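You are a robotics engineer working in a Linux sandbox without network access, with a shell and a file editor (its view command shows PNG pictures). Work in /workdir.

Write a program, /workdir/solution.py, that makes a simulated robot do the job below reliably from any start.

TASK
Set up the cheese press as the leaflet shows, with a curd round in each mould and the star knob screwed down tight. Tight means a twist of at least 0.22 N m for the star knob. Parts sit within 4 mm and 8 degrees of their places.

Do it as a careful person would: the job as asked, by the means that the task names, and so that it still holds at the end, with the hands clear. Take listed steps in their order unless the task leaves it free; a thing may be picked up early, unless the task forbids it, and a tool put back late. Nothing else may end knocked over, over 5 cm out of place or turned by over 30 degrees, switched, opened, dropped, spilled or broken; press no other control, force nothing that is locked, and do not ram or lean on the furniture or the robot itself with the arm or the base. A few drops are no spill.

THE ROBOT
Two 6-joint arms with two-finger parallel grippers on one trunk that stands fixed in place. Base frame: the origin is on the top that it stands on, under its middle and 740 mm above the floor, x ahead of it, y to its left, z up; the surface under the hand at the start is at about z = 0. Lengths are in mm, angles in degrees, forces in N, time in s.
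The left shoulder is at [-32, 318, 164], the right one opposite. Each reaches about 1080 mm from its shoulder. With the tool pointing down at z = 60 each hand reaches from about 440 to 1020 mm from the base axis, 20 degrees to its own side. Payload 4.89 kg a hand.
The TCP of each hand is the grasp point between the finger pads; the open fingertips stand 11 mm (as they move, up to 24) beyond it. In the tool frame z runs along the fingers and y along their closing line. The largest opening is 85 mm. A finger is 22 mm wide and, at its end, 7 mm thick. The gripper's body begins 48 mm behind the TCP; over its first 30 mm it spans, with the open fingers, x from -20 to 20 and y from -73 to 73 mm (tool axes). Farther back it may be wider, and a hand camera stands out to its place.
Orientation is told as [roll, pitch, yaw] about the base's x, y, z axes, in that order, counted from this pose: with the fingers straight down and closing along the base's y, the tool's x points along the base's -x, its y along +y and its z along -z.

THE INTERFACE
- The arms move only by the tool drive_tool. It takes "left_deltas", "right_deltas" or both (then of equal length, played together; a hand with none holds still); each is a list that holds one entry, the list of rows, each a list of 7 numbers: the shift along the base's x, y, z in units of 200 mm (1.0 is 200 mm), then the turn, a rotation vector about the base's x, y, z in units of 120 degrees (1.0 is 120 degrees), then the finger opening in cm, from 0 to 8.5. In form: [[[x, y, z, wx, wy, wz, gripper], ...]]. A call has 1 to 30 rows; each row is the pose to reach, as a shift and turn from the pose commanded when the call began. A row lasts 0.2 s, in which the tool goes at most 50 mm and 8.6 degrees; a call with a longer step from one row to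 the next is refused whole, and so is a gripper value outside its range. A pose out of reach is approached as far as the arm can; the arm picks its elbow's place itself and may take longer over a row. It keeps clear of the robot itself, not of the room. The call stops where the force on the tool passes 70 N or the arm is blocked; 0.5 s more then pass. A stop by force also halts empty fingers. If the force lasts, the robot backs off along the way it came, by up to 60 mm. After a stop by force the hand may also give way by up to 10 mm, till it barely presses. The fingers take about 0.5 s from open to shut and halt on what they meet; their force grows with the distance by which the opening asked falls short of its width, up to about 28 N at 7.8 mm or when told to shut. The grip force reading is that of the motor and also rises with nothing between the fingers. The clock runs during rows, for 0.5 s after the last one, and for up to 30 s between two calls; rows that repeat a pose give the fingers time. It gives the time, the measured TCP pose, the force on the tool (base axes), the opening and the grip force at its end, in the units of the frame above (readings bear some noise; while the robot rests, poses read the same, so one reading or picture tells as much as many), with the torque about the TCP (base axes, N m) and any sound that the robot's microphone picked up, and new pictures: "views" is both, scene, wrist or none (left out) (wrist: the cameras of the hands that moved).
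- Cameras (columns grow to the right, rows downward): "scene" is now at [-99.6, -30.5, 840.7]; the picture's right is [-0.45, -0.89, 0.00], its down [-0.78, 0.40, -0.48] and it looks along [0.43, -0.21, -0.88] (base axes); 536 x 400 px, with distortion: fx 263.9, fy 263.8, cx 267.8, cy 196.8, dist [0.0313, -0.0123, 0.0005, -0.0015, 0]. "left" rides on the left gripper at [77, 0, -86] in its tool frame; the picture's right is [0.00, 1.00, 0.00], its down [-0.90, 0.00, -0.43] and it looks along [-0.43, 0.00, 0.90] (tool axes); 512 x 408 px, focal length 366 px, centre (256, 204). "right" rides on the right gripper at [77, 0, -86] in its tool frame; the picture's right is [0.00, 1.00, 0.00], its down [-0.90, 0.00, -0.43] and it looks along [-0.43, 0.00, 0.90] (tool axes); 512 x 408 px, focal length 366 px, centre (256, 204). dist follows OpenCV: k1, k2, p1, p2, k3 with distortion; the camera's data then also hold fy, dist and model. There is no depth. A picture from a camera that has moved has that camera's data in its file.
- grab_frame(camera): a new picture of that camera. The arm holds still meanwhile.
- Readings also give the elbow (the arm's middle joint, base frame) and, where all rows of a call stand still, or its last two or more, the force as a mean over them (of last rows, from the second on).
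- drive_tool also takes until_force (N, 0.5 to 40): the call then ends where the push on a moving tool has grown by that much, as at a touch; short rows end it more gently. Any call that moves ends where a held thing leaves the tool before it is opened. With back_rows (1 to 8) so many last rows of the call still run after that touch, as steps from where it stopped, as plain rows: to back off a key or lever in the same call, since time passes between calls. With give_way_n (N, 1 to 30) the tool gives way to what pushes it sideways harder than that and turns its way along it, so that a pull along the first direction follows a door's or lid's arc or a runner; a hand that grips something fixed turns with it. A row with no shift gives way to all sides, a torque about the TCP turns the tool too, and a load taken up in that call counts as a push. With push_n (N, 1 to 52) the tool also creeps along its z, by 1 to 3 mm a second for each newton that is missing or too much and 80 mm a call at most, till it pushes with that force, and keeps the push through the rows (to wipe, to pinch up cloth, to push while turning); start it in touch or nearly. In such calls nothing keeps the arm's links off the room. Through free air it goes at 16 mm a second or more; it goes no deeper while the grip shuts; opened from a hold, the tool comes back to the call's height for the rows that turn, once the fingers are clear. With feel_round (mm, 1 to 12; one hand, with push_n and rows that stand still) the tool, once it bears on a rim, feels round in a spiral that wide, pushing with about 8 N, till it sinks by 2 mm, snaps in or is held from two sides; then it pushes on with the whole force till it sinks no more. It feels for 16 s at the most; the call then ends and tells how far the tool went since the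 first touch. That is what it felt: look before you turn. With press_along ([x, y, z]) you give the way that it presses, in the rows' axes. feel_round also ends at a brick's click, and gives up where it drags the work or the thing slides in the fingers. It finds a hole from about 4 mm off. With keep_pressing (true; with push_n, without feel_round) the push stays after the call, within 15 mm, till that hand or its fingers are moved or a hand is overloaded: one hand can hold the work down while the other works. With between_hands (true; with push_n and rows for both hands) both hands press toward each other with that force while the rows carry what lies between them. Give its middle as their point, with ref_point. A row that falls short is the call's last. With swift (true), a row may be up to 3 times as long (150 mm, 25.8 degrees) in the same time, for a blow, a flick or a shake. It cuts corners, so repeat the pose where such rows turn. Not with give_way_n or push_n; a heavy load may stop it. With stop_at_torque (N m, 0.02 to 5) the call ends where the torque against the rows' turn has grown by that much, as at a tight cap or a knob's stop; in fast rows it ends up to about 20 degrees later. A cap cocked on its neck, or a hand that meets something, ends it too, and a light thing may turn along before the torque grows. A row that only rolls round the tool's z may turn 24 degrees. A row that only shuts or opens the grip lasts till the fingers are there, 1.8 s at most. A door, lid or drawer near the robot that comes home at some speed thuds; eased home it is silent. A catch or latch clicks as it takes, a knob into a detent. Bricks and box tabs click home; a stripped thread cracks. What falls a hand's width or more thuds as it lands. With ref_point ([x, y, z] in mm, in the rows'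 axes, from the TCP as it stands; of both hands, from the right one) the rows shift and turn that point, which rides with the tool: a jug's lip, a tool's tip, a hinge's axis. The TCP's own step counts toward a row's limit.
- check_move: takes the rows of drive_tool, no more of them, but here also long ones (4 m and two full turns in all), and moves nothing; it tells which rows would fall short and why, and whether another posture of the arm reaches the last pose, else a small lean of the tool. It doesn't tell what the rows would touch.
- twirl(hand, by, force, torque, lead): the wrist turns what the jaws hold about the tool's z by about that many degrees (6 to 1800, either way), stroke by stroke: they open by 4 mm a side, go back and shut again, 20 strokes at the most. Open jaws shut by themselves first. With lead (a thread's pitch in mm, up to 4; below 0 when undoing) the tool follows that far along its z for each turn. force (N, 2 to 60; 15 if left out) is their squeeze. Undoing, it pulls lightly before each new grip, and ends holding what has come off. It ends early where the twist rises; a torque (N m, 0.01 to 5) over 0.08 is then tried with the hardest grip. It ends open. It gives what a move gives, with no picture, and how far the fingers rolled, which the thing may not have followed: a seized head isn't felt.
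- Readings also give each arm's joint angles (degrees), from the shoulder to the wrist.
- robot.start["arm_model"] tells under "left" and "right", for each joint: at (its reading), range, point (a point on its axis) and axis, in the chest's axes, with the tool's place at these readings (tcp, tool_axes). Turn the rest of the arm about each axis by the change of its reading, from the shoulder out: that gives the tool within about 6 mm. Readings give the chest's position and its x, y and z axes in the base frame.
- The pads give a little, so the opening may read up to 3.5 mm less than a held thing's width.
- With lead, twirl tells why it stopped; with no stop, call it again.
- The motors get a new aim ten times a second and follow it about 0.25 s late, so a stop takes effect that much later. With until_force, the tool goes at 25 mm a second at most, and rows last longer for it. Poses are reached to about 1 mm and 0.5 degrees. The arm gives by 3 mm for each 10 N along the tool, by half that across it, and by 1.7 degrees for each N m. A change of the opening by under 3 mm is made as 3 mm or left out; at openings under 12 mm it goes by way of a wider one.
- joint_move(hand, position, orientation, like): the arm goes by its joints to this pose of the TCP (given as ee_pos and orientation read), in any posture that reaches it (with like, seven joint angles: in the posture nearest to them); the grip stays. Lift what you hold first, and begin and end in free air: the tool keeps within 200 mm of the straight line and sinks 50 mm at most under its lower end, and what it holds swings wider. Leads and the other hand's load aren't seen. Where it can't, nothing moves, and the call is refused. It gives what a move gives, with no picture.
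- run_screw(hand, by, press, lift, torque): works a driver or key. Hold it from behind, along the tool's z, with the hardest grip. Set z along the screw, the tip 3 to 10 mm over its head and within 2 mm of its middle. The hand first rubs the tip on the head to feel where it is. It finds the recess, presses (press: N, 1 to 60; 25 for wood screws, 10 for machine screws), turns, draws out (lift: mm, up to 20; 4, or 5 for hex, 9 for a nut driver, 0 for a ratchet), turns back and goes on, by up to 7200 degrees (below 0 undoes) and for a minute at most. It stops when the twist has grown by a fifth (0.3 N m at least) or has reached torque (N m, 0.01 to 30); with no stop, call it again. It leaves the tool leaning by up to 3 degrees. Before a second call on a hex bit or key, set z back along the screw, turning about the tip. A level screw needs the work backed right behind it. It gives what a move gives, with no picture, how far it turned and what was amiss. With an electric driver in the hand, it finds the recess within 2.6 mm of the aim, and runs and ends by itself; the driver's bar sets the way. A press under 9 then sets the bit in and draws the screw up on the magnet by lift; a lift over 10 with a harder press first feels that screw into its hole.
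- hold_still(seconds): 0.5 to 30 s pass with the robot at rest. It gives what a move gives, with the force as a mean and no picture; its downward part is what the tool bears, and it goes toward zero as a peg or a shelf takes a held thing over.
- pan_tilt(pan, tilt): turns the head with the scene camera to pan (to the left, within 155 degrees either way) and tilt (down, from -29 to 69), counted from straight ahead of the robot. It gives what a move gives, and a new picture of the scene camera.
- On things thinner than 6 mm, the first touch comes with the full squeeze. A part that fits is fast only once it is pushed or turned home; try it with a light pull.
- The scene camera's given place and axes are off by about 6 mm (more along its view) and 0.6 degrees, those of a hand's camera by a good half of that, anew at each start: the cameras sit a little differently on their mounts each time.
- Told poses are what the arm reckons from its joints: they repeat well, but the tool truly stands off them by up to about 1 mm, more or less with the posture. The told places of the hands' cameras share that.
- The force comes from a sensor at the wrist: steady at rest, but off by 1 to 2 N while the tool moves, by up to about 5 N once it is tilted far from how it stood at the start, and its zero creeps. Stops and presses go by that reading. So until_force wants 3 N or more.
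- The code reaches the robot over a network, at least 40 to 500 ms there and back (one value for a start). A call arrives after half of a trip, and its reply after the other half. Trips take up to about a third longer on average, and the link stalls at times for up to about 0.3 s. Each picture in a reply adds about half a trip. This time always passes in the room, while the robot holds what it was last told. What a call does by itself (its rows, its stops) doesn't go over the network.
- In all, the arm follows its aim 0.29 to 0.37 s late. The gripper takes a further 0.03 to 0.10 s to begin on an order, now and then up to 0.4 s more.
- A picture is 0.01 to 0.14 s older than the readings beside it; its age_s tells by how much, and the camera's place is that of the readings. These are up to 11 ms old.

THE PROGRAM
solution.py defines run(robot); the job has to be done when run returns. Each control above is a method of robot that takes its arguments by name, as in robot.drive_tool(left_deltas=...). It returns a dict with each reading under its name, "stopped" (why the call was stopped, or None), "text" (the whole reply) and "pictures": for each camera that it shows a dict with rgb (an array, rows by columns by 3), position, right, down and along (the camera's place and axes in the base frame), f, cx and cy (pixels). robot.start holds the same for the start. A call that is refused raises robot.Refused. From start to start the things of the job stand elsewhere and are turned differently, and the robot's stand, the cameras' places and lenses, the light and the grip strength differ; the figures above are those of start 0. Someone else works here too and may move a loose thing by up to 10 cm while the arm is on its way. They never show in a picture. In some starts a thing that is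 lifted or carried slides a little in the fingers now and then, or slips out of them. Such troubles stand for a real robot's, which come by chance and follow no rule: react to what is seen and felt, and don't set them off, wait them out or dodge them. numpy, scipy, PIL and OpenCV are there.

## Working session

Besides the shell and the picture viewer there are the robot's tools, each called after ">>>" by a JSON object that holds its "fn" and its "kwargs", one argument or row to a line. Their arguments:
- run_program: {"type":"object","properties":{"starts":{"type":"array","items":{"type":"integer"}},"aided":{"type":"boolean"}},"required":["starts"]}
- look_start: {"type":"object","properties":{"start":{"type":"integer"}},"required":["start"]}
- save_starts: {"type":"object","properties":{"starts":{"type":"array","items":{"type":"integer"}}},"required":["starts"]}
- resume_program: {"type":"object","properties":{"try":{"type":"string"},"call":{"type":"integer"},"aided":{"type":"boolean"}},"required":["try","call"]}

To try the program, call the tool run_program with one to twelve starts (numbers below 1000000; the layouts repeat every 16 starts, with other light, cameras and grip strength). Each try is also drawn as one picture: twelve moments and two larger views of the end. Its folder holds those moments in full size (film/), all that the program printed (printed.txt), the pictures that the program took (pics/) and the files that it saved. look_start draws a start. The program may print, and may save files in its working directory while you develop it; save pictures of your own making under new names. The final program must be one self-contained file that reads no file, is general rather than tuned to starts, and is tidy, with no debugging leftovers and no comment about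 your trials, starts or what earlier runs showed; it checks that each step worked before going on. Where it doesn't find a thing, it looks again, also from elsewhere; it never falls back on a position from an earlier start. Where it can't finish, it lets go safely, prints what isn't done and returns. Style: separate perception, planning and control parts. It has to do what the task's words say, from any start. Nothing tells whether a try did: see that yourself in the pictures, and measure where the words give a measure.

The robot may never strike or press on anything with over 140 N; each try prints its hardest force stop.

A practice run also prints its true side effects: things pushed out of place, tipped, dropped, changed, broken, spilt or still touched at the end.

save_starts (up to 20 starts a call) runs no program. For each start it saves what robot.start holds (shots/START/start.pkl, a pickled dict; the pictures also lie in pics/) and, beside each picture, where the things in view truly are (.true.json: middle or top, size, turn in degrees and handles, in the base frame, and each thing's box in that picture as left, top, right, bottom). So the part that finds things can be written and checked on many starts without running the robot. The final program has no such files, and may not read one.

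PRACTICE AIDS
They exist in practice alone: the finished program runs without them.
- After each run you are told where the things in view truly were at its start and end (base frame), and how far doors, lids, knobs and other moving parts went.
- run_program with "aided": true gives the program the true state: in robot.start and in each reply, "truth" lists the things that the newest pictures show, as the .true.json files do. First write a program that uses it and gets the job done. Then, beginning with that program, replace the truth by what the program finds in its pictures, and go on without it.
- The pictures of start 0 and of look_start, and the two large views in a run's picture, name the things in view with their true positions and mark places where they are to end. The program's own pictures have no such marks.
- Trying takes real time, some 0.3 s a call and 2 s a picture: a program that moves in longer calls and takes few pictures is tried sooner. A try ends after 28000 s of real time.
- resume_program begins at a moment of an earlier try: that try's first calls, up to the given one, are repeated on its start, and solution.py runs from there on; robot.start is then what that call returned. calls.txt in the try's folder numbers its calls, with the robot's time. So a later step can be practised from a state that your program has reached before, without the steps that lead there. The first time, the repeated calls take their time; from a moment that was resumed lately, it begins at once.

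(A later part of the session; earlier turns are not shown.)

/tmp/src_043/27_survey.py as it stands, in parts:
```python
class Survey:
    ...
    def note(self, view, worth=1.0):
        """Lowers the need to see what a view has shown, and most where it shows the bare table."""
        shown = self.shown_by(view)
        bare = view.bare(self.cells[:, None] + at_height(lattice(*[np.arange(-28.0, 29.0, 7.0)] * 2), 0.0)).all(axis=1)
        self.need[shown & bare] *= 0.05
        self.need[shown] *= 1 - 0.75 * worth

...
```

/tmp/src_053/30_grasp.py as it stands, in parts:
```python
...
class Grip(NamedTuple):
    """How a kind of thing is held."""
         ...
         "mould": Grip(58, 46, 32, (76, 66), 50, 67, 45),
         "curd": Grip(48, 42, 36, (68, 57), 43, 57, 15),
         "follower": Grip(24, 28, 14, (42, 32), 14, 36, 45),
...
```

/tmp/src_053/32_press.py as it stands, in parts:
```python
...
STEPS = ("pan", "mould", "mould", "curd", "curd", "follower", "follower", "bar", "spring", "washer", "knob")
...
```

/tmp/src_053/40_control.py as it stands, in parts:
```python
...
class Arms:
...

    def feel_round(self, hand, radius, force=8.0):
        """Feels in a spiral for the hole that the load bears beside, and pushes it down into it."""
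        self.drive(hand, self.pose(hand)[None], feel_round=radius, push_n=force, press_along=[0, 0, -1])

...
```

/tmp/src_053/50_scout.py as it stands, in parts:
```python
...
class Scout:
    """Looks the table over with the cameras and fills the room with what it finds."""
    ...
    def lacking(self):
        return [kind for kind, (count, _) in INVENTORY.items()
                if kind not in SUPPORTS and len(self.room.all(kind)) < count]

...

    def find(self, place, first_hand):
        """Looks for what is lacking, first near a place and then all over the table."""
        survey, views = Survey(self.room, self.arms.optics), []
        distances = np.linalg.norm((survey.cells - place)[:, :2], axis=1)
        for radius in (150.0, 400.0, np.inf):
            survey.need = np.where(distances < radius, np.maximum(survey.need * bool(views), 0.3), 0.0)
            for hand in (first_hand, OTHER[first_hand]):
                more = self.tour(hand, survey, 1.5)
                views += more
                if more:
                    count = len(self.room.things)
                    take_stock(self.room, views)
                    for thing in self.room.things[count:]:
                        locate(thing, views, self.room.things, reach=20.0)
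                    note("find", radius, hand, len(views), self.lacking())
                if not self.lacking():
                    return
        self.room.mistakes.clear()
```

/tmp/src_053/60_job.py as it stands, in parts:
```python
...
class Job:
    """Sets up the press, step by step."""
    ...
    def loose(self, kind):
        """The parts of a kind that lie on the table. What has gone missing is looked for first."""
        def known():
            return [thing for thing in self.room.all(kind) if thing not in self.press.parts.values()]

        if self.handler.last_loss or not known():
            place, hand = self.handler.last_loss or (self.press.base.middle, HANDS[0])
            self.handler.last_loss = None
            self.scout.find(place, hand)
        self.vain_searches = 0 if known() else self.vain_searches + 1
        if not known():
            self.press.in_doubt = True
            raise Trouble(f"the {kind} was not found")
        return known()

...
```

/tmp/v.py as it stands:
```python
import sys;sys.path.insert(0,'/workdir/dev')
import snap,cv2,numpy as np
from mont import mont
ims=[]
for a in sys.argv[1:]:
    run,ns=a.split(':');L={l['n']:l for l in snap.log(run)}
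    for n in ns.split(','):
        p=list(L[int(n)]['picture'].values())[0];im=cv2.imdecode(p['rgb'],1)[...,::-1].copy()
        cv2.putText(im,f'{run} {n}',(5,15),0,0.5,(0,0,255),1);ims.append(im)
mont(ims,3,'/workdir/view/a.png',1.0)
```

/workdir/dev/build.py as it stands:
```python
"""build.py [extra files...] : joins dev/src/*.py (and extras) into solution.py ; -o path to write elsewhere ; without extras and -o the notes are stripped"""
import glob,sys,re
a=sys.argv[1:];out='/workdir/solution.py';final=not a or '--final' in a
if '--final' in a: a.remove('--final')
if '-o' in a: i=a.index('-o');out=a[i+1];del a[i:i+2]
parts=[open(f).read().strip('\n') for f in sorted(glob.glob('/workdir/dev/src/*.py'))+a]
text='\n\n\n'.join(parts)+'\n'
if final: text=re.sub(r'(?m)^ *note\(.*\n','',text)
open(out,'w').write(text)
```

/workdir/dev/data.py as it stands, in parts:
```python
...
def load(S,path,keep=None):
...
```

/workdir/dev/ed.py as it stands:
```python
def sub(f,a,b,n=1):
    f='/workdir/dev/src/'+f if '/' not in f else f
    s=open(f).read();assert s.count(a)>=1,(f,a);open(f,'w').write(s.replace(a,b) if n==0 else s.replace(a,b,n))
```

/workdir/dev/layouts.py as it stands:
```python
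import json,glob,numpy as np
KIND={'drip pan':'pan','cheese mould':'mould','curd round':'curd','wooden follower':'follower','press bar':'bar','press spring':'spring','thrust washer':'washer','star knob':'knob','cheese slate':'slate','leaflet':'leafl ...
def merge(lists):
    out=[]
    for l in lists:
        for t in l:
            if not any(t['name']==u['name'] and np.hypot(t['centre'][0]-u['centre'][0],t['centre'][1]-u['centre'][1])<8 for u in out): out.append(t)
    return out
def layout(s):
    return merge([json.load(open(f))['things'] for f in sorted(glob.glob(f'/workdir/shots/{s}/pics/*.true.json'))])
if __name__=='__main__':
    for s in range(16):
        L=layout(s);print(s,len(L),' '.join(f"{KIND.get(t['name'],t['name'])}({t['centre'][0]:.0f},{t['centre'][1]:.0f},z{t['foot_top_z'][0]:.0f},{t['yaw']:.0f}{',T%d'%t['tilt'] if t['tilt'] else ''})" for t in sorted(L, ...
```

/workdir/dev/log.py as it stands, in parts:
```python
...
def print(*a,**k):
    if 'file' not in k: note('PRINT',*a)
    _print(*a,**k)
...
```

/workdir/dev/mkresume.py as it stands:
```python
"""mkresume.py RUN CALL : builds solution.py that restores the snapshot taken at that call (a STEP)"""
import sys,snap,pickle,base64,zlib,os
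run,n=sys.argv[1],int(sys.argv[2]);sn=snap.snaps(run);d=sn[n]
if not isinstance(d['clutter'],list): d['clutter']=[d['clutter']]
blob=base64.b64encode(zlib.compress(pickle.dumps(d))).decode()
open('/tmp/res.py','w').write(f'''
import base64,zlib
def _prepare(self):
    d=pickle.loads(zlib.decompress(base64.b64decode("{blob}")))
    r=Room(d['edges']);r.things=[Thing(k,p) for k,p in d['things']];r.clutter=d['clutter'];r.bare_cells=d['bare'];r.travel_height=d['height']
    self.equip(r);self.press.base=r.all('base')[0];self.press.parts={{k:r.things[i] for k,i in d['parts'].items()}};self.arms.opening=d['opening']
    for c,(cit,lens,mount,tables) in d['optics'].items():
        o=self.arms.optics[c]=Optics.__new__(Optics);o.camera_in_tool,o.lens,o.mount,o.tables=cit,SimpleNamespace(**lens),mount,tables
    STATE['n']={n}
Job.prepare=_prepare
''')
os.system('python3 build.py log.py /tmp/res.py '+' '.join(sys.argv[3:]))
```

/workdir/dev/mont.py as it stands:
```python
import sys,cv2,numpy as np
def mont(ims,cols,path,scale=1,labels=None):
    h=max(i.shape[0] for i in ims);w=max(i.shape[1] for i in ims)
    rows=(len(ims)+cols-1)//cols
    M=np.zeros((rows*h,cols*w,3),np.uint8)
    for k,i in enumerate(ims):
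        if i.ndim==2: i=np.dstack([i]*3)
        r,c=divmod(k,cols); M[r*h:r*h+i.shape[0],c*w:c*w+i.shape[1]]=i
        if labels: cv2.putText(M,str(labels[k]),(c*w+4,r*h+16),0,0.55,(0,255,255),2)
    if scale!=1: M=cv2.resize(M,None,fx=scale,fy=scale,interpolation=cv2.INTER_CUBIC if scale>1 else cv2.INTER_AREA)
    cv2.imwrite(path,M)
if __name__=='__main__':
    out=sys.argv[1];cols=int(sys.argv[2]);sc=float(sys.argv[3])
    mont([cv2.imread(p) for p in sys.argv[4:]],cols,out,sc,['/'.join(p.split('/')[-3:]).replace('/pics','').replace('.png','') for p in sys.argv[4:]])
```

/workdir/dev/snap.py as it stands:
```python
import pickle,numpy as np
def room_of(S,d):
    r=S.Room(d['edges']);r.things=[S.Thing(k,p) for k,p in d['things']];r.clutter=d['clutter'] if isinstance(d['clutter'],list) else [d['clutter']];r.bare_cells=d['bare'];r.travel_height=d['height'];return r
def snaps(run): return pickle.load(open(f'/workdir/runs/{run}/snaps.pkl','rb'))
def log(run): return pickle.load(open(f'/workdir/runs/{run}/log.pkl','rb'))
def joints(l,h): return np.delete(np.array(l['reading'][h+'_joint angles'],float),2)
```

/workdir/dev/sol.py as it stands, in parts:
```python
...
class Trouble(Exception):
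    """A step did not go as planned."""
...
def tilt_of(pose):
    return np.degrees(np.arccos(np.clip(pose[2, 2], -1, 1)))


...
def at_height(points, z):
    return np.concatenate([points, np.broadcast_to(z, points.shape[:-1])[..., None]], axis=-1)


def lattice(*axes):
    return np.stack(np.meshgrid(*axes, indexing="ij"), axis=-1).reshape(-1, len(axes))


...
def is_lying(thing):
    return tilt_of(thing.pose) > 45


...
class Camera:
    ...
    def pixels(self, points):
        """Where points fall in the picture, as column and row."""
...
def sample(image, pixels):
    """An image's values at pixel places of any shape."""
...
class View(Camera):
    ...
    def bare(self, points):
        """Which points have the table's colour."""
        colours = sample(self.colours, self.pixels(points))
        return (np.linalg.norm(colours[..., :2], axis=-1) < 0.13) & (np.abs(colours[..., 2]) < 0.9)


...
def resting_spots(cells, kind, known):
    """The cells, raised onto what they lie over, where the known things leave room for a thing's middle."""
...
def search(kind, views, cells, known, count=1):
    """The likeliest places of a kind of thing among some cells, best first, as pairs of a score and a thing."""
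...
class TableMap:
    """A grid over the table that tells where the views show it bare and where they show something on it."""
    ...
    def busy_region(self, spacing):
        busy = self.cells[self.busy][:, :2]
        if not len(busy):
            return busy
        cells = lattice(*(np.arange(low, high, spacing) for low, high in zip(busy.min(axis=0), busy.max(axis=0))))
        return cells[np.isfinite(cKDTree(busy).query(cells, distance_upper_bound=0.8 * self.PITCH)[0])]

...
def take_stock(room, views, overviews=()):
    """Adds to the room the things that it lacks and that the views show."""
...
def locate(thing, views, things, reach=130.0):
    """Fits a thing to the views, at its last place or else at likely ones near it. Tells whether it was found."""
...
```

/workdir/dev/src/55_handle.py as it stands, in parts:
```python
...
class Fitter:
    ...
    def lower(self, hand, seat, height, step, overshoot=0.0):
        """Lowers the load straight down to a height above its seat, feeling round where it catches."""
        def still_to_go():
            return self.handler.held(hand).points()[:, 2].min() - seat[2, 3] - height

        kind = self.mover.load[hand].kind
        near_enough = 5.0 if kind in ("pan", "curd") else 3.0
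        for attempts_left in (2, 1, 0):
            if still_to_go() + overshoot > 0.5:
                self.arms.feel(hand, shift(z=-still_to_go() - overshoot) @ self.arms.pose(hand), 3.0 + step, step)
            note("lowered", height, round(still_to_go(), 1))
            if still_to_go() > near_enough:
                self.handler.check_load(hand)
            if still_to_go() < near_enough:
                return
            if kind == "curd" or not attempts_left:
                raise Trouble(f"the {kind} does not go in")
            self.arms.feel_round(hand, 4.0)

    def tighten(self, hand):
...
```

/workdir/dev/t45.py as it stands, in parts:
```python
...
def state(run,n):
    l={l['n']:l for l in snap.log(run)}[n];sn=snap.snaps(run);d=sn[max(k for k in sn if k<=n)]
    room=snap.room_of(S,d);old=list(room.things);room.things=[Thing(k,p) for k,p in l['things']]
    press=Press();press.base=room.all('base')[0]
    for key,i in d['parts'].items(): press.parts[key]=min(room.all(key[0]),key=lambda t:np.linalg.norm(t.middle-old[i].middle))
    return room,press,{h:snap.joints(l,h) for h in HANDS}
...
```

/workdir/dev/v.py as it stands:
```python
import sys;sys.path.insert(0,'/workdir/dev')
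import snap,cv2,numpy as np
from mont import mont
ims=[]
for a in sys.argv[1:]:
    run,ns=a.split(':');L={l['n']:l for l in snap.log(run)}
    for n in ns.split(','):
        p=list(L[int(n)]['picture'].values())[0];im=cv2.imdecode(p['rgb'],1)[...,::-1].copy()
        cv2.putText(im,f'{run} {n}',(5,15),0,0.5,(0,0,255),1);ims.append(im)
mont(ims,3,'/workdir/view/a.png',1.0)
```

```bash
cd /workdir/dev; cat t46.py | head -40; grep -n "def views_of\|def view_of\|def get_views\|def rebuild" *.py; grep -n "def trust" -A12 src/25_room.py; python3 - <<'EOF'
import snap,numpy as np
np.set_printoptions(precision=0,suppress=True)
L={l['n']:l for l in snap.log('058_start113')}
print(L[171].keys())
for n in (158,173,193,248,274,390):
    print(n,[(k,p[:3,3]) for k,p in L[n]['things'] if k in('curd','follower','mould','base','slate','knob','board')])
EOF
```

```text
import sys,time
from t45 import *
for a in sys.argv[1:]:
    run,n,kind=a.split(':');room,press,post=state(run,int(n))
    t=[t for t in room.all(kind) if t not in press.parts.values()][0];pl=Planner(room);goal=press.goal(kind,press.sides(kind)[0])
    print(a,t.middle,[(p.hand,p.grasp.tilt,p.grasp.cost,round(p.pick.merit)) for p in pl.picks(t,post)])
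    for way in (pl.direct,pl.staged,pl.pushed):
        t0=time.time();p=way(t,goal,post)
        print('  ',way.__name__,p and (p.hand,round(p.merit),getattr(p,'grasp',None) and (p.grasp.tilt,p.grasp.cost),getattr(p.pick,'push',None),p.goal and p.place.end[:3,3]),round(time.time()-t0,1))
39:    def trust(self, thing):
40-        """How much a sighting counts, given how often such a thing turned out not to be at that place."""
41-        return 0.6 ** sum(mistake.kind == thing.kind and np.linalg.norm(mistake.middle - thing.middle) < 40
42-                          for mistake in self.mistakes)
43-
44-    def all(self, kind):
45-        return [thing for thing in self.things if thing.kind == kind]
46-
47-    def obstacles(self, without=()):
48-        points = [thing.points() for thing in self.things if thing not in without]
49-        return cKDTree(np.vstack([*points, *self.clutter, MAST_SKIN]))
50-
51-    def within_edges(self, points):
dict_keys(['tag', 'n', 'mount', 'reading', 'picture', 'things', 'load'])
158 [('base', array([ 271., -293.,   -0.])), ('board', array([ 548., -400.,   -0.])), ('slate', array([ 312., -550.,    1.])), ('follower', array([ 357., -455.,    1.])), ('follower', array([ 710., -273.,    0.])), ('curd', array([ 391., -618.,    2.])), ('knob', array([ 542., -562.,   -0.])), ('mould', array([ 234., -256.,   29.])), ('mould', array([ 307., -330.,   29.]))]
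173 [('base', array([ 271., -293.,   -0.])), ('board', array([ 548., -400.,   -0.])), ('slate', array([ 312., -550.,    1.])), ('follower', array([ 357., -455.,    1.])), ('follower', array([ 710., -273.,    0.])), ('curd', array([ 391., -618.,    2.])), ('knob', array([ 542., -562.,   -0.])), ('mould', array([ 234., -256.,   29.])), ('mould', array([ 307., -330.,   29.]))]
193 [('base', array([ 271., -293.,   -0.])), ('board', array([ 548., -400.,   -0.])), ('slate', array([ 312., -550.,    1.])), ('follower', array([ 357., -455.,    1.])), ('follower', array([ 710., -273.,    0.])), ('curd', array([ 391., -618.,    2.])), ('knob', array([ 542., -562.,   -0.])), ('mould', array([ 234., -256.,   29.])), ('mould', array([ 307., -330.,   29.]))]
248 [('base', array([ 271., -293.,   -0.])), ('board', array([ 548., -400.,   -0.])), ('slate', array([ 312., -550.,    1.])), ('follower', array([ 357., -455.,    1.])), ('follower', array([ 710., -273.,    0.])), ('curd', array([ 391., -618.,    2.])), ('knob', array([ 542., -562.,   -0.])), ('mould', array([ 234., -256.,   29.])), ('mould', array([ 307., -330.,   29.]))]
274 [('base', array([ 271., -293.,   -0.])), ('board', array([ 548., -400.,   -0.])), ('slate', array([ 312., -550.,    1.])), ('follower', array([ 357., -455.,    1.])), ('follower', array([ 710., -273.,    0.])), ('knob', array([ 542., -562.,   -0.])), ('mould', array([ 234., -256.,   29.])), ('mould', array([ 307., -330.,   29.]))]
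390 [('base', array([ 271., -293.,   -0.])), ('board', array([ 548., -400.,   -0.])), ('slate', array([ 312., -550.,    1.])), ('follower', array([ 357., -455.,    1.])), ('follower', array([ 710., -273.,    0.])), ('knob', array([ 542., -562.,   -0.])), ('mould', array([ 234., -256.,   29.])), ('mould', array([ 309., -331.,   29.])), ('curd', array([ 309., -332.,   32.]))]
```

```bash
cd /workdir/dev; grep -ln "take_stock" t*.py | tail -3; cat $(grep -ln "take_stock" t*.py | sort -V | tail -1); sed -n 1,60p log.py
```

```text
t14.py
t18.py
"""t18.py run... : the survey's search scores against the truth. K=kinds to show; * = right, ! = chosen but wrong"""
import sol as S,numpy as np,data,sys,snap,time,re,json,os,pickle
from sol import *
np.set_printoptions(precision=1,suppress=True,linewidth=200)
S.note=lambda *a:None
exec(open('aid_truth.py').read())
kinds=os.environ.get('K','').split(',')
for run in sys.argv[1:]:
    truth=LAYOUTS[int(run.split('start')[1])%16]['things']
    L=snap.log(run);first=min([l['n'] for l in L if l['things']],default=1e9)
    V=data.load(S,f'/workdir/runs/{run}/log.pkl',lambda l:l['n']<first);W=[v for v in V if v.cam!='scene'];O=[v for v in V if v.cam=='scene']
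    room=Room(list(snap.snaps(run).values())[0]['edges']);out=[];t0=time.time()
    orig=S.search
    def spy(kind,*a,**k):
        F=orig(kind,*a,**k);n=INVENTORY[kind][0];tol=50 if kind=="leaflet" else 25
        def err(t): return min([np.hypot(t.middle[0]-u[1],t.middle[1]-u[2]) for u in truth if u[0]==kind],default=999)
        good=[(sc,t) for sc,t in F if err(t)<tol];bad=[(sc,t) for sc,t in F if err(t)>=tol]
        f=lambda sc,t:f"{sc:.2f}{'L' if is_lying(t) else ''}"
        if kind in kinds: out.append(kind[:4]+' '+','.join(f(*g) for g in good[:n])+' | '+' '.join(f(sc,t)+(f"({t.middle[0]:.0f},{t.middle[1]:.0f})" if len(kinds)<4 else "") for sc,t in bad[:2 if len(kinds)<2 else 1]))
        return F
    S.search=spy;take_stock(room,W,O);S.search=orig
    lf=[u for u in truth if u[0]=='leaflet']
    print(run,len(W),f'{time.time()-t0:.0f}s',*out,[(t.pose[:2,3]-lf[0][1:3],round(yaw_of(t.pose)-lf[0][4],1)) for t in room.all('leaflet')],sep='  ',flush=True)
import pickle,time,traceback,sys
np.set_printoptions(precision=1,suppress=True,linewidth=220)
LOG=[];STATE={}
def note(*a):
    with open('notes.txt','a') as f: print(STATE.get('t'),*[round(float(x),2) if isinstance(x,(float,np.floating)) else x for x in a],file=f)
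_call=Arms.call
def _logged_call(self,control,**arguments):
    STATE['n']=STATE.get('n',0)+1
    o=_call(self,control,**arguments);STATE['t']=f"{STATE['n']}@{o['time_s']:.0f}"
    fr=[f.name for f in traceback.extract_stack()[:-1]]
    if control in('grab_frame','pan_tilt'):
        cam=arguments.get('camera','scene');job=STATE.get('job');room=getattr(job,'room',None);mover=getattr(job,'mover',None)
        tag=[f for f in fr if f not in('look','look_round','<listcomp>')][-1]
        LOG.append(dict(tag=tag,n=STATE['n'],mount=self.optics[cam].mount,reading={k:o[k] for k in o if k not in('pictures','text','arm_model')},
            picture={cam:dict(o['pictures'][cam],rgb=cv2.imencode('.png',o['pictures'][cam]['rgb'])[1])},
            things=[(t.kind,t.pose.copy()) for t in room.things] if room else [],load={h:(l.kind,l.pose.copy()) for h,l in mover.load.items() if l} if mover else {}))
    elif control!='drive_tool': h=arguments.get('hand','right');note('   ',control,arguments,o[h+'_ee_pos'],o[h+'_orientation'],[l for l in o['text'].split('\n') if l and not l.startswith(('time_s','left_','right_','chest','head','truth'))])
    else:
        h='left' if 'left_deltas' in arguments else 'right';opt={k:v for k,v in arguments.items() if 'deltas' not in k}
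        if opt or o['stopped'] or 'grip' in fr[-3:] or o.get('sound'):
            note('      ',fr[-2],opt,'z',o[h+'_ee_pos'][2],'F',o[h+'_wrist_force'],'T',o[h+'_wrist_torque'],'w',o[h+'_grip_width'],o[h+'_grasp_force'],o['stopped'] or '',o.get('sound') or '')
        extra=[l for l in o['text'].split('\n') if l and not l.startswith(('time_s','left_','right_','chest','head','truth')) and 'joints allow' not in l and 'hardest press' not in l]
        if extra and (not o['stopped'] or 'feel_round' in opt): note('      text:',extra)
    return o
Arms.call=_logged_call
_init=Job.__init__
def _job_init(self,robot): STATE['job']=self;_init(self,robot)
Job.__init__=_job_init
_step=Job.step
def _job_step(self,kind,*a,**k):
    r=self.room;p=self.press
    STATE.setdefault('snaps',{})[STATE['n']]=dict(edges=r.edges,things=[(t.kind,t.pose.copy()) for t in r.things],clutter=list(r.clutter),bare=r.bare_cells,height=r.travel_height,
        parts={k:r.things.index(t) for k,t in p.parts.items()},opening=dict(self.arms.opening),
        optics={c:(o.camera_in_tool,vars(o.lens),o.mount,list(o.tables)) for c,o in self.arms.optics.items()})
    note('STEP',kind)
    return _step(self,kind,*a,**k)
Job.step=_job_step
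_do=Job.do
def _job_do(self):
    try: _do(self)
    except Trouble: raise
    except Exception: note(traceback.format_exc());print('CRASH');raise
Job.do=_job_do
_print=print
def print(*a,**k):
    if 'file' not in k: note('PRINT',*a)
    _print(*a,**k)
_run=run
def run(robot):
    try: _run(robot)
    except Exception: note(traceback.format_exc());raise
    finally: pickle.dump(LOG,open('log.pkl','wb'));pickle.dump(STATE.get('snaps'),open('snaps.pkl','wb'))
```

```bash
cd /workdir/dev; export OMP_NUM_THREADS=1 OPENBLAS_NUM_THREADS=1; python3 build.py -o sol.py; cat data.py; cat > t52.py <<'EOF'
"""t52.py run first last kind : search for a lost part offline"""
import sol as S,numpy as np,data,sys,snap
from sol import *
from t45 import state
S.note=lambda *a:None
run,a,b,kind=sys.argv[1],int(sys.argv[2]),int(sys.argv[3]),sys.argv[4]
V=[v for v in data.load(S,f'/workdir/runs/{run}/log.pkl',lambda l:a<=l['n']<=b) if v.cam!='scene']
room,press,post=state(run,b)
table=TableMap(room,V);cells=table.busy_region(3.0)
found=search(kind,V,cells,room.things,2)
print(len(V),[(round(s,2),t.middle,is_lying(t)) for s,t in found[:6]])
if len(sys.argv)>5:
    p=np.array(eval(sys.argv[5]),float)
    print('cells near',(np.linalg.norm(cells-p,axis=1)<10).sum(),'spots',(np.linalg.norm(resting_spots(cells,kind,room.things)[:,:2]-p,axis=1)<10).sum())
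    for v in V:
        f=search(kind,[v],lattice(*[np.arange(-30,31,3.0)]*2)+p,room.things)
        px=v.pixels(np.array([[*p,46.0]]))
        print([(round(s,2),t.middle,is_lying(t)) for s,t in f[:2]],px,np.round(sample(v.colours,px),2).tolist(), v.bare(np.array([[*p,0.0]])))
EOF
python3 t52.py 058_start113 171 173 curd "(312,-470)"; python3 t52.py 058_start113 171 193 curd "(312,-470)"
```

```text
"""loads logged pictures as Views"""
import pickle,glob,cv2,numpy as np
from layouts import KIND,merge
class _R: Refused=Exception
def load(S,path,keep=None):
    out=[];O={}
    for l in pickle.load(open(path,'rb')):
        for cam,p in l['picture'].items():
            if l['tag']=='scene' and cam!='scene': continue
            if keep and not keep(l): continue
            p=dict(p);p['rgb']=cv2.imdecode(p['rgb'],1)
            r=_R();r.start=dict(l['reading'],pictures={cam:p});a=S.Arms(r);a.optics[cam]=O.setdefault(cam,a.optics[cam])
            v=a.view(cam)
            if l.get('mount') is not None: v.mount=l['mount']
            v.cam=cam;v.tag=l['tag'];v.truth=l['reading'].get('truth',[]);v.raw=p['rgb'];v.reading=l['reading'];v.extra=l.get('extra');v.log=l;out.append(v)
    return out
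def true_thing(S,t):
    k=KIND.get(t['name'])
    if k is None: return None
    return S.Thing(k,S.standing(*t['centre'][:2],t['foot_top_z'][0],t['yaw']))
def surveys():
    return {int(p.split('start')[1].split('/')[0]):p for p in sorted(glob.glob('/workdir/runs/009_*/log.pkl')+glob.glob('/workdir/runs/010_*/log.pkl'))}
2 [(np.float64(0.12), array([ 488., -366.,   30.]), np.False_), (np.float64(0.1), array([ 488., -366.,   32.]), np.True_), (np.float64(0.09), array([ 527., -408.,   32.]), np.True_), (np.float64(0.07), array([ 536., -417.,   30.]), np.False_), (np.float64(0.06), array([ 524., -378.,   30.]), np.False_), (np.float64(0.05), array([ 575., -426.,   32.]), np.True_)]
cells near 7 spots 6
[] [[207. 227.]] [[0.0, 0.009999999776482582, 0.009999999776482582]] [ True]
[] [[134. 186.]] [[0.009999999776482582, 0.0, -0.10000000149011612]] [ True]
11 [(np.float64(0.13), array([ 569., -439.,   32.]), np.True_), (np.float64(0.12), array([ 509., -379.,   32.]), np.True_), (np.float64(0.11), array([ 581., -460.,   30.]), np.False_), (np.float64(0.11), array([ 539., -418.,   32.]), np.True_), (np.float64(0.09), array([ 488., -367.,   30.]), np.False_), (np.float64(0.08), array([ 560., -430.,   30.]), np.False_)]
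cells near 1 spots 1
[] [[207. 227.]] [[0.0, 0.009999999776482582, 0.009999999776482582]] [ True]
[] [[134. 186.]] [[0.009999999776482582, 0.0, -0.10000000149011612]] [ True]
[] [[131. 187.]] [[0.009999999776482582, 0.009999999776482582, -0.12999999523162842]] [ True]
[] [[218.  38.]] [[0.0, 0.0, -0.1599999964237213]] [ True]
[] [[124. 370.]] [[0.1599999964237213, 0.05999999865889549, -1.2999999523162842]] [False]
[] [[ 43. 402.]] [[0.1899999976158142, 0.11999999731779099, -1.0099999904632568]] [False]
[] [[275. 447.]] [[0.05000000074505806, -0.009999999776482582, 0.009999999776482582]] [False]
[] [[292. 297.]] [[-0.009999999776482582, -0.009999999776482582, -0.07000000029802322]] [ True]
[] [[336. 226.]] [[0.0, -0.0, -0.07999999821186066]] [ True]
[] [[ 49. 329.]] [[0.17000000178813934, 0.18000000715255737, -0.44999998807907104]] [ True]
[] [[ 252. -182.]] [[0.18000000715255737, 0.15000000596046448, 0.3199999928474426]] [False]
```

```bash
cd /workdir/dev; export OMP_NUM_THREADS=1 OPENBLAS_NUM_THREADS=1; python3 - <<'EOF'
import sol as S,numpy as np,data
from sol import *
V=data.load(S,'/workdir/runs/058_start113/log.pkl',lambda l:l['n']==171);v=V[0]
g=lattice(np.arange(250,450,1.),np.arange(-560,-400,1.));P=at_height(g,46.0);px=v.pixels(P)
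print(P[np.linalg.norm(px-(253,227),axis=1).argmin()])
EOF
python3 t52.py 058_start113 171 193 curd "(345,-497)"; python3 v.py 058_start113:173,175,271,274,386,390
```

```text
[ 355. -446.   46.]
11 [(np.float64(0.13), array([ 569., -439.,   32.]), np.True_), (np.float64(0.12), array([ 509., -379.,   32.]), np.True_), (np.float64(0.11), array([ 581., -460.,   30.]), np.False_), (np.float64(0.11), array([ 539., -418.,   32.]), np.True_), (np.float64(0.09), array([ 488., -367.,   30.]), np.False_), (np.float64(0.08), array([ 560., -430.,   30.]), np.False_)]
cells near 2 spots 2
[] [[221. 264.]] [[0.009999999776482582, 0.0, 0.019999999552965164]] [ True]
[] [[148. 223.]] [[0.009999999776482582, 0.0, -0.07999999821186066]] [ True]
[] [[146. 224.]] [[0.009999999776482582, -0.009999999776482582, -0.10999999940395355]] [ True]
[] [[232.  76.]] [[0.009999999776482582, -0.0, -0.12999999523162842]] [ True]
[] [[138. 407.]] [[0.17000000178813934, 0.1599999964237213, -0.6700000166893005]] [ True]
[] [[ 37. 441.]] [[0.1899999976158142, 0.14000000059604645, -1.0]] [False]
[] [[300. 416.]] [[0.0, -0.009999999776482582, -0.009999999776482582]] [ True]
[] [[255. 311.]] [[-0.009999999776482582, -0.019999999552965164, -0.03999999910593033]] [ True]
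[] [[299. 241.]] [[-0.0, -0.019999999552965164, -0.03999999910593033]] [ True]
[] [[ 64. 366.]] [[0.18000000715255737, 0.12999999523162842, -1.100000023841858]] [False]
[] [[ 237. -220.]] [[0.20000000298023224, 0.10000000149011612, 0.27000001072883606]] [False]Traceback (most recent call last):
  File "/workdir/dev/v.py", line 8, in <module>
    p=list(L[int(n)]['picture'].values())[0];im=cv2.imdecode(p['rgb'],1)[...,::-1].copy()
           ~^^^^^^^^
KeyError: 271
```

View /workdir/view/a.png

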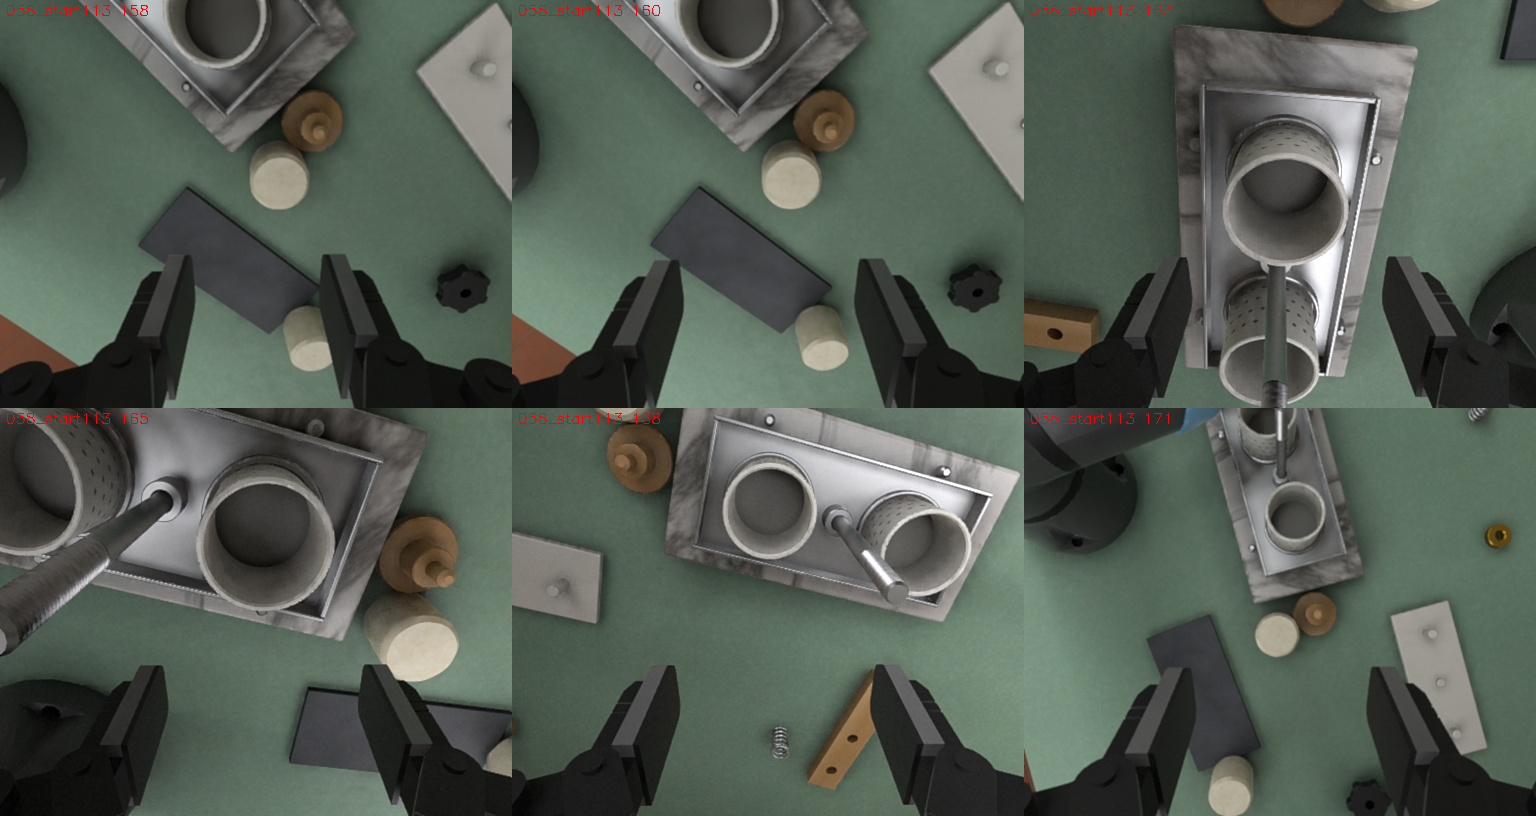

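```bash
cd /workdir/dev; rm -rf /tmp/src_058; cp -r src /tmp/src_058; grep -n "RELEASE_ABOVE_SEAT\|\.pinch\|\.lowest" src/*.py; sed -n 1,80p src/32_press.py; sed -n 292,325p src/16_stock.py; grep -n "def add" -A8 src/25_room.py
```

```text
src/30_grasp.py:40:    ways = [(rule.pinch, rule.pinch - rule.lowest, tilt, tilt) for tilt in tilts]
src/30_grasp.py:42:        pinch, fallen = rule.pinch if kind == "follower" else SHAPES[kind][:, 6].max() / 2, LYING_TILT[kind]
src/32_press.py:9:RELEASE_ABOVE_SEAT = {"curd": 20.5, "knob": 8.0}
src/32_press.py:44:        pose = shift(z=RELEASE_ABOVE_SEAT.get(kind, 0.0)) @ self.seat(kind, side)
src/55_handle.py:227:        last = RELEASE_ABOVE_SEAT.get(load.kind, 0.0)
# =============================================================================
# PLANNING: what goes where on the press
# =============================================================================

STEPS = ("pan", "mould", "mould", "curd", "curd", "follower", "follower", "bar", "spring", "washer", "knob")
SEAT_HEIGHT = {"pan": 25.0, "mould": 29.0, "curd": 32.5, "follower": 78.5,
               "bar": 112.5, "spring": 128.5, "washer": 158.5, "knob": 167.0}
ENTRY_HEIGHT = {"mould": 37.0, "curd": 85.0, "follower": 85.0}
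RELEASE_ABOVE_SEAT = {"curd": 20.5, "knob": 8.0}


class Press:
    """The base and the parts that are on it so far."""

    def __init__(self):
        self.base = None
        self.parts = {}
        self.in_doubt = False

    def sides(self, kind):
        """The free places for a kind: either side of the post, or on it."""
        return [side for side in ((-1, 1) if STEPS.count(kind) == 2 else (0,)) if (kind, side) not in self.parts]

    def guides(self, kind, side):
        """The things that a part has to fit onto or into."""
        if kind == "mould":
            return [self.parts["pan", 0]]
        if kind in ("curd", "follower"):
            return [self.parts["mould", side]]
        return [self.base] + ([self.parts["follower", -1], self.parts["follower", 1]] if kind == "bar" else [])

    def seat(self, kind, side):
        """The pose in which a part belongs."""
        guides = self.guides(kind, side)
        x, y, _ = moved(guides[0].pose, np.array([side * SEAT_OFFSET * (kind == "mould"), 0.0, 0.0]))
        yaw = yaw_of(self.base.pose)
        if kind == "bar":
            along = guides[2].pose[:2, 3] - guides[1].pose[:2, 3]
            yaw = np.degrees(np.arctan2(along[1], along[0]))
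        return standing(x, y, self.base.pose[2, 3] + SEAT_HEIGHT[kind], yaw)

    def goal(self, kind, side):
        """The poses in which the hand may let go of a part."""
        pose = shift(z=RELEASE_ABOVE_SEAT.get(kind, 0.0)) @ self.seat(kind, side)
        return SimpleNamespace(poses=pose @ yaws(180 if kind in ("pan", "bar") else 15), clear_of=POST_TOP, side=side)

def place_in_hand(load, view):
    """Fits a held thing to its hand's view. Gives the share of its edges found, and its pose in tool axes.

    It is taken to have slid only where that fits clearly better.
    """
    squashed = view.tool @ np.diag([1, (view.opening + 0.5) / 48 if load.kind == "curd" else 1, 1, 1])

    firm, loose = upright_spread(load.kind, 2.0, 0.1, 0.1), upright_spread(load.kind, 2.0, 2.5, 3.0)
    loose[3:5] *= 0.1 + 0.9 * np.abs(load.pose[1, :2])  # it can only swing about the closing line

    def fitted(guess, spread, handicap, reaches=COARSE_TO_FINE):
        thing = Thing(load.kind, squashed @ guess)
        return fit([thing], [spread], [view], (), reaches)[0] - handicap, inverse(squashed) @ thing.pose

    wary = 0.1 * (load.kind == "spring")  # one coil looks like the next
    results = [fitted(load.pose, spread, handicap, reaches) for reaches in (COARSE_TO_FINE[3:], COARSE_TO_FINE)
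               for spread, handicap in ((firm, 0.0), (loose, 0.1 + wary))]
    shifts = lattice([0, -3, 3], [0, -2, 2], [0, 3, 6])[1:]
    results += [fitted(shift(x, y) @ load.pose @ shift(z=-sunk), 0.6 * loose, 0.06 + 1.5 * wary, COARSE_TO_FINE[3:])
                for x, y, sunk in (shifts if max(share for share, _ in results) < 0.65 else shifts[:2])]
    pinch = shift(z=finger_reach(view.opening) - 6)
    for enough, handicap, slides in ((0.55, 0.15, lattice([0, 5, 10], [0, -8, 8, -18, 18])[1:]),
                                     (0.35, 0.25, lattice([0, 4], np.r_[-83:-25:7, 27:85:7]))):
        if max(share for share, _ in results) < enough:
            results += [fitted(pinch @ turn(y=swing) @ inverse(pinch) @ load.pose @ shift(z=-sunk), loose, handicap)
                        for sunk, swing in slides]
    share, pose = max(results, key=lambda result: result[0])
    note("held", [round(float(r[0]), 2) for r in results[:4]], len(results), round(share, 2), (pose - load.pose)[:3, 3], turn_between(load.pose, pose), view.opening)
    return share, pose
33:    def add(self, thing):
34-        """Enters a thing, in place of any clutter that it accounts for."""
35-        self.things.append(thing)
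36-        self.clutter = [heap for heap in self.clutter if np.linalg.norm((heap.mean(axis=0) - thing.middle)[:2]) > 40
37-                        or thing.kind == "leaflet"]
38-
39-    def trust(self, thing):
40-        """How much a sighting counts, given how often such a thing turned out not to be at that place."""
41-        return 0.6 ** sum(mistake.kind == thing.kind and np.linalg.norm(mistake.middle - thing.middle) < 40
```

```bash
cd /workdir/dev; export OMP_NUM_THREADS=1 OPENBLAS_NUM_THREADS=1; python3 - <<'EOF'
from ed import sub
sub('src/30_grasp.py','"curd": Grip(48, 42, 36,','"curd": Grip(48, 36, 26,')
sub('src/32_press.py','{"curd": 20.5, "knob": 8.0}','{"curd": 30.5, "knob": 8.0}')
sub('src/55_handle.py','''        """Lowers the load straight down to a height above its seat, feeling round where it catches."""''',
'''        """Lowers the load straight down to a height above its seat, feeling round where it catches twice."""''')
sub('src/55_handle.py','''        near_enough = 5.0 if kind in ("pan", "curd") else 3.0
        for attempts_left in (2, 1, 0):
''','''        near_enough = {"pan": 5.0, "curd": 5.0, "follower": 4.5}.get(kind, 3.0)
        for attempt in range(4):
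''')
sub('src/55_handle.py','''            if kind == "curd" or not attempts_left:
                raise Trouble(f"the {kind} does not go in")
            self.arms.feel_round(hand, 4.0)
''','''            if attempt in (1, 2) and kind != "curd":
                self.arms.feel_round(hand, 4.0, 4.5 if kind == "follower" else 8.0)
        raise Trouble(f"the {kind} does not go in")
''')
sub('src/40_control.py','def feel_round(self, hand, radius, force=8.0):','def feel_round(self, hand, radius, force):')
sub('src/50_scout.py','''    def find(self, place, first_hand):
        """Looks for what is lacking, first near a place and then all over the table."""
''','''    def enter_lacking(self, views):
        """Adds to the room what it lacks and the views show."""
        count = len(self.room.things)
        take_stock(self.room, views)
        for thing in self.room.things[count:]:
            locate(thing, views, self.room.things, reach=20.0)

    def find(self, place, first_hand, fitted):
        """Looks for what is lacking, first near a place and then all over the table.

        It may lie where another part is wrongly thought to be, so in the end all parts but the fitted are sought anew.
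        """
''')
sub('src/50_scout.py','''                    count = len(self.room.things)
                    take_stock(self.room, views)
                    for thing in self.room.things[count:]:
                        locate(thing, views, self.room.things, reach=20.0)
''','''                    self.enter_lacking(views)
''')
sub('src/50_scout.py','''        self.room.mistakes.clear()
''','''        self.room.mistakes.clear()
        if views:
            self.room.things[:] = [thing for thing in self.room.things if thing.kind not in STEPS or thing in fitted]
            self.enter_lacking(views)
            note("restock", self.lacking(), [(thing.kind, thing.middle) for thing in self.room.things])
''')
sub('src/60_job.py','self.scout.find(place, hand)','self.scout.find(place, hand, self.press.parts.values())')
EOF
python3 build.py -o sol.py; cat > t53.py <<'EOF'
import sol as S,numpy as np,data,sys,snap,time
from sol import *
from t45 import state
S.note=lambda *a:None
run,a,b=sys.argv[1],int(sys.argv[2]),int(sys.argv[3])
V=[v for v in data.load(S,f'/workdir/runs/{run}/log.pkl',lambda l:a<=l['n']<=b) if v.cam!='scene']
room,press,post=state(run,b);sc=Scout.__new__(Scout);sc.room=room
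print([(t.kind,t.middle) for t in room.things if t.kind in STEPS])
room.things[:]=[t for t in room.things if t.kind not in STEPS or t in press.parts.values()]
t0=time.time();sc.enter_lacking(V);print(len(V),time.time()-t0,sc.lacking());print([(t.kind,t.middle,round(tilt_of(t.pose))) for t in room.things if t.kind in STEPS])
EOF
(timeout 500 python3 t53.py 058_start113 171 253 > /tmp/a1.txt 2>&1 &) ; timeout 500 python3 t53.py 058_start121 335 436; cat /tmp/a1.txt
```

```text
[('bar', array([353.,  54.,   8.])), ('follower', array([ 424., -112.,   26.])), ('follower', array([ 462., -217.,   26.])), ('knob', array([ 576., -328.,   17.])), ('washer', array([390., -52.,   4.])), ('spring', array([ 382., -548.,   14.])), ('pan', array([ 272., -224.,   37.])), ('mould', array([ 235., -188.,   57.])), ('mould', array([ 307., -261.,   57.])), ('curd', array([ 308., -260.,   55.]))]
46 55.798460721969604 ['curd']
[('pan', array([ 272., -224.,   37.]), 0), ('mould', array([ 235., -188.,   57.]), 0), ('mould', array([ 307., -261.,   57.]), 0), ('curd', array([ 308., -260.,   55.]), 0), ('bar', array([353.,  53.,  10.]), 0), ('follower', array([ 423., -112.,   28.]), 0), ('follower', array([ 462., -217.,   28.]), 0), ('knob', array([ 572., -326.,   22.]), 1), ('washer', array([390., -54.,   6.]), 0), ('spring', array([ 379., -551.,   16.]), 0)]
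```

```bash
sleep 15; cat /tmp/a1.txt; cd /workdir/dev; python3 mkresume.py 058_start121 149 >/dev/null; cat > /tmp/stop4.py <<'EOF'
_step1=Job.step
def _step2(self,kind):
    if kind=="bar": raise Trouble('done')
    _step1(self,kind)
Job.step=_step2
EOF
python3 mkresume.py 058_start121 149 /tmp/stop4.py
```

```text
(no output)
```

```bash
sleep 5; cat /tmp/a1.txt; pgrep -af t53; cd /workdir/dev; export OMP_NUM_THREADS=1 OPENBLAS_NUM_THREADS=1; pgrep -f t53.py >/dev/null || timeout 300 python3 t53.py 058_start113 171 253
```

```text
16792 timeout 500 python3 t53.py 058_start113 171 253
```

```bash
for i in $(seq 1 20); do pgrep -f t53.py >/dev/null || break; sleep 3; done; cat /tmp/a1.txt
```

```text
[('bar', array([357., -65.,   8.])), ('follower', array([ 357., -455.,   27.])), ('follower', array([ 710., -273.,   26.])), ('curd', array([ 394., -621.,   25.])), ('knob', array([ 542., -562.,   11.])), ('washer', array([ 523., -215.,    4.])), ('spring', array([428., -98.,  14.])), ('pan', array([ 271., -292.,   36.])), ('mould', array([ 234., -256.,   57.])), ('mould', array([ 307., -330.,   57.]))]
37 114.982262134552 []
[('pan', array([ 271., -292.,   36.]), 0), ('mould', array([ 234., -256.,   57.]), 0), ('mould', array([ 307., -330.,   57.]), 0), ('bar', array([358., -68.,   9.]), 0), ('follower', array([ 381., -404.,   29.]), 0), ('follower', array([ 695., -275.,   28.]), 0), ('curd', array([ 354., -445.,   25.]), 0), ('curd', array([ 395., -618.,   30.]), 9), ('knob', array([ 542., -562.,   14.]), 0), ('washer', array([ 523., -217.,    6.]), 0), ('spring', array([ 429., -102.,   16.]), 0)]
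```

>>> {"fn": "resume_program", "kwargs": {
  "try": "058_start121",
  "call": 149
}}

```text
start 121: the program ran to its end; ended at 558 s after 92 calls; force stops 0; side effects: none; picture: runs/059_start121/film.png
truly, at the start (base frame, mm): drip pan middle [51.0, -157.0, 12.0], turned 49.0 degrees; cheese mould middle [213.0, -22.0, 28.0], turned 42.0 degrees; curd round middle [453.0, -460.0, 23.0], turned -140.0 degrees; wooden follower middle [461.0, -216.0, 26.0], turned -70.0 degrees; cheese mould middle [238.0, 131.0, 28.0], turned -41.0 degrees; wooden follower middle [422.0, -111.0, 26.0], turned 70.0 degrees; press bar middle [352.0, 54.0, 8.0], turned 62.0 degrees; press spring middle [379.0, -550.0, 15.0], turned -110.0 degrees; thrust washer middle [389.0, -53.0, 5.0], turned 56.0 degrees; star knob middle [572.0, -326.0, 19.0], turned 9.0 degrees; cheese slate middle [257.0, -442.0, 3.0], turned -75.0 degrees; press base middle [272.0, -223.0, 91.0], turned -45.0 degrees; leaflet middle [637.0, 80.0, 133.0], turned -45.0 degrees; drying board middle [596.0, -304.0, 14.0], turned -37.0 degrees
truly, at the end (base frame, mm): drip pan middle [272.0, -224.0, 37.0], turned -45.0 degrees; cheese mould middle [234.0, -188.0, 57.0], turned 178.0 degrees; wooden follower middle [308.0, -261.0, 105.0], turned -99.0 degrees; cheese mould middle [308.0, -261.0, 57.0], turned 19.0 degrees; wooden follower middle [234.0, -188.0, 105.0], turned 55.0 degrees; press bar middle [352.0, 54.0, 8.0], turned 62.0 degrees; press spring middle [379.0, -550.0, 15.0], turned -110.0 degrees; thrust washer middle [389.0, -53.0, 5.0], turned 56.0 degrees; star knob middle [572.0, -326.0, 19.0], turned 9.0 degrees; press base middle [272.0, -223.0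, 91.0], turned -45.0 degrees; cheese slate middle [257.0, -442.0, 3.0], turned -75.0 degrees; drying board middle [596.0, -304.0, 14.0], turned -37.0 degrees
Setback: the left arm was stopped: stopped in row 18 (left hand): the held thing left the tool; the commanded pose is now the measured one.
Stopped: done. Not done: bar, spring, washer, knob.
```

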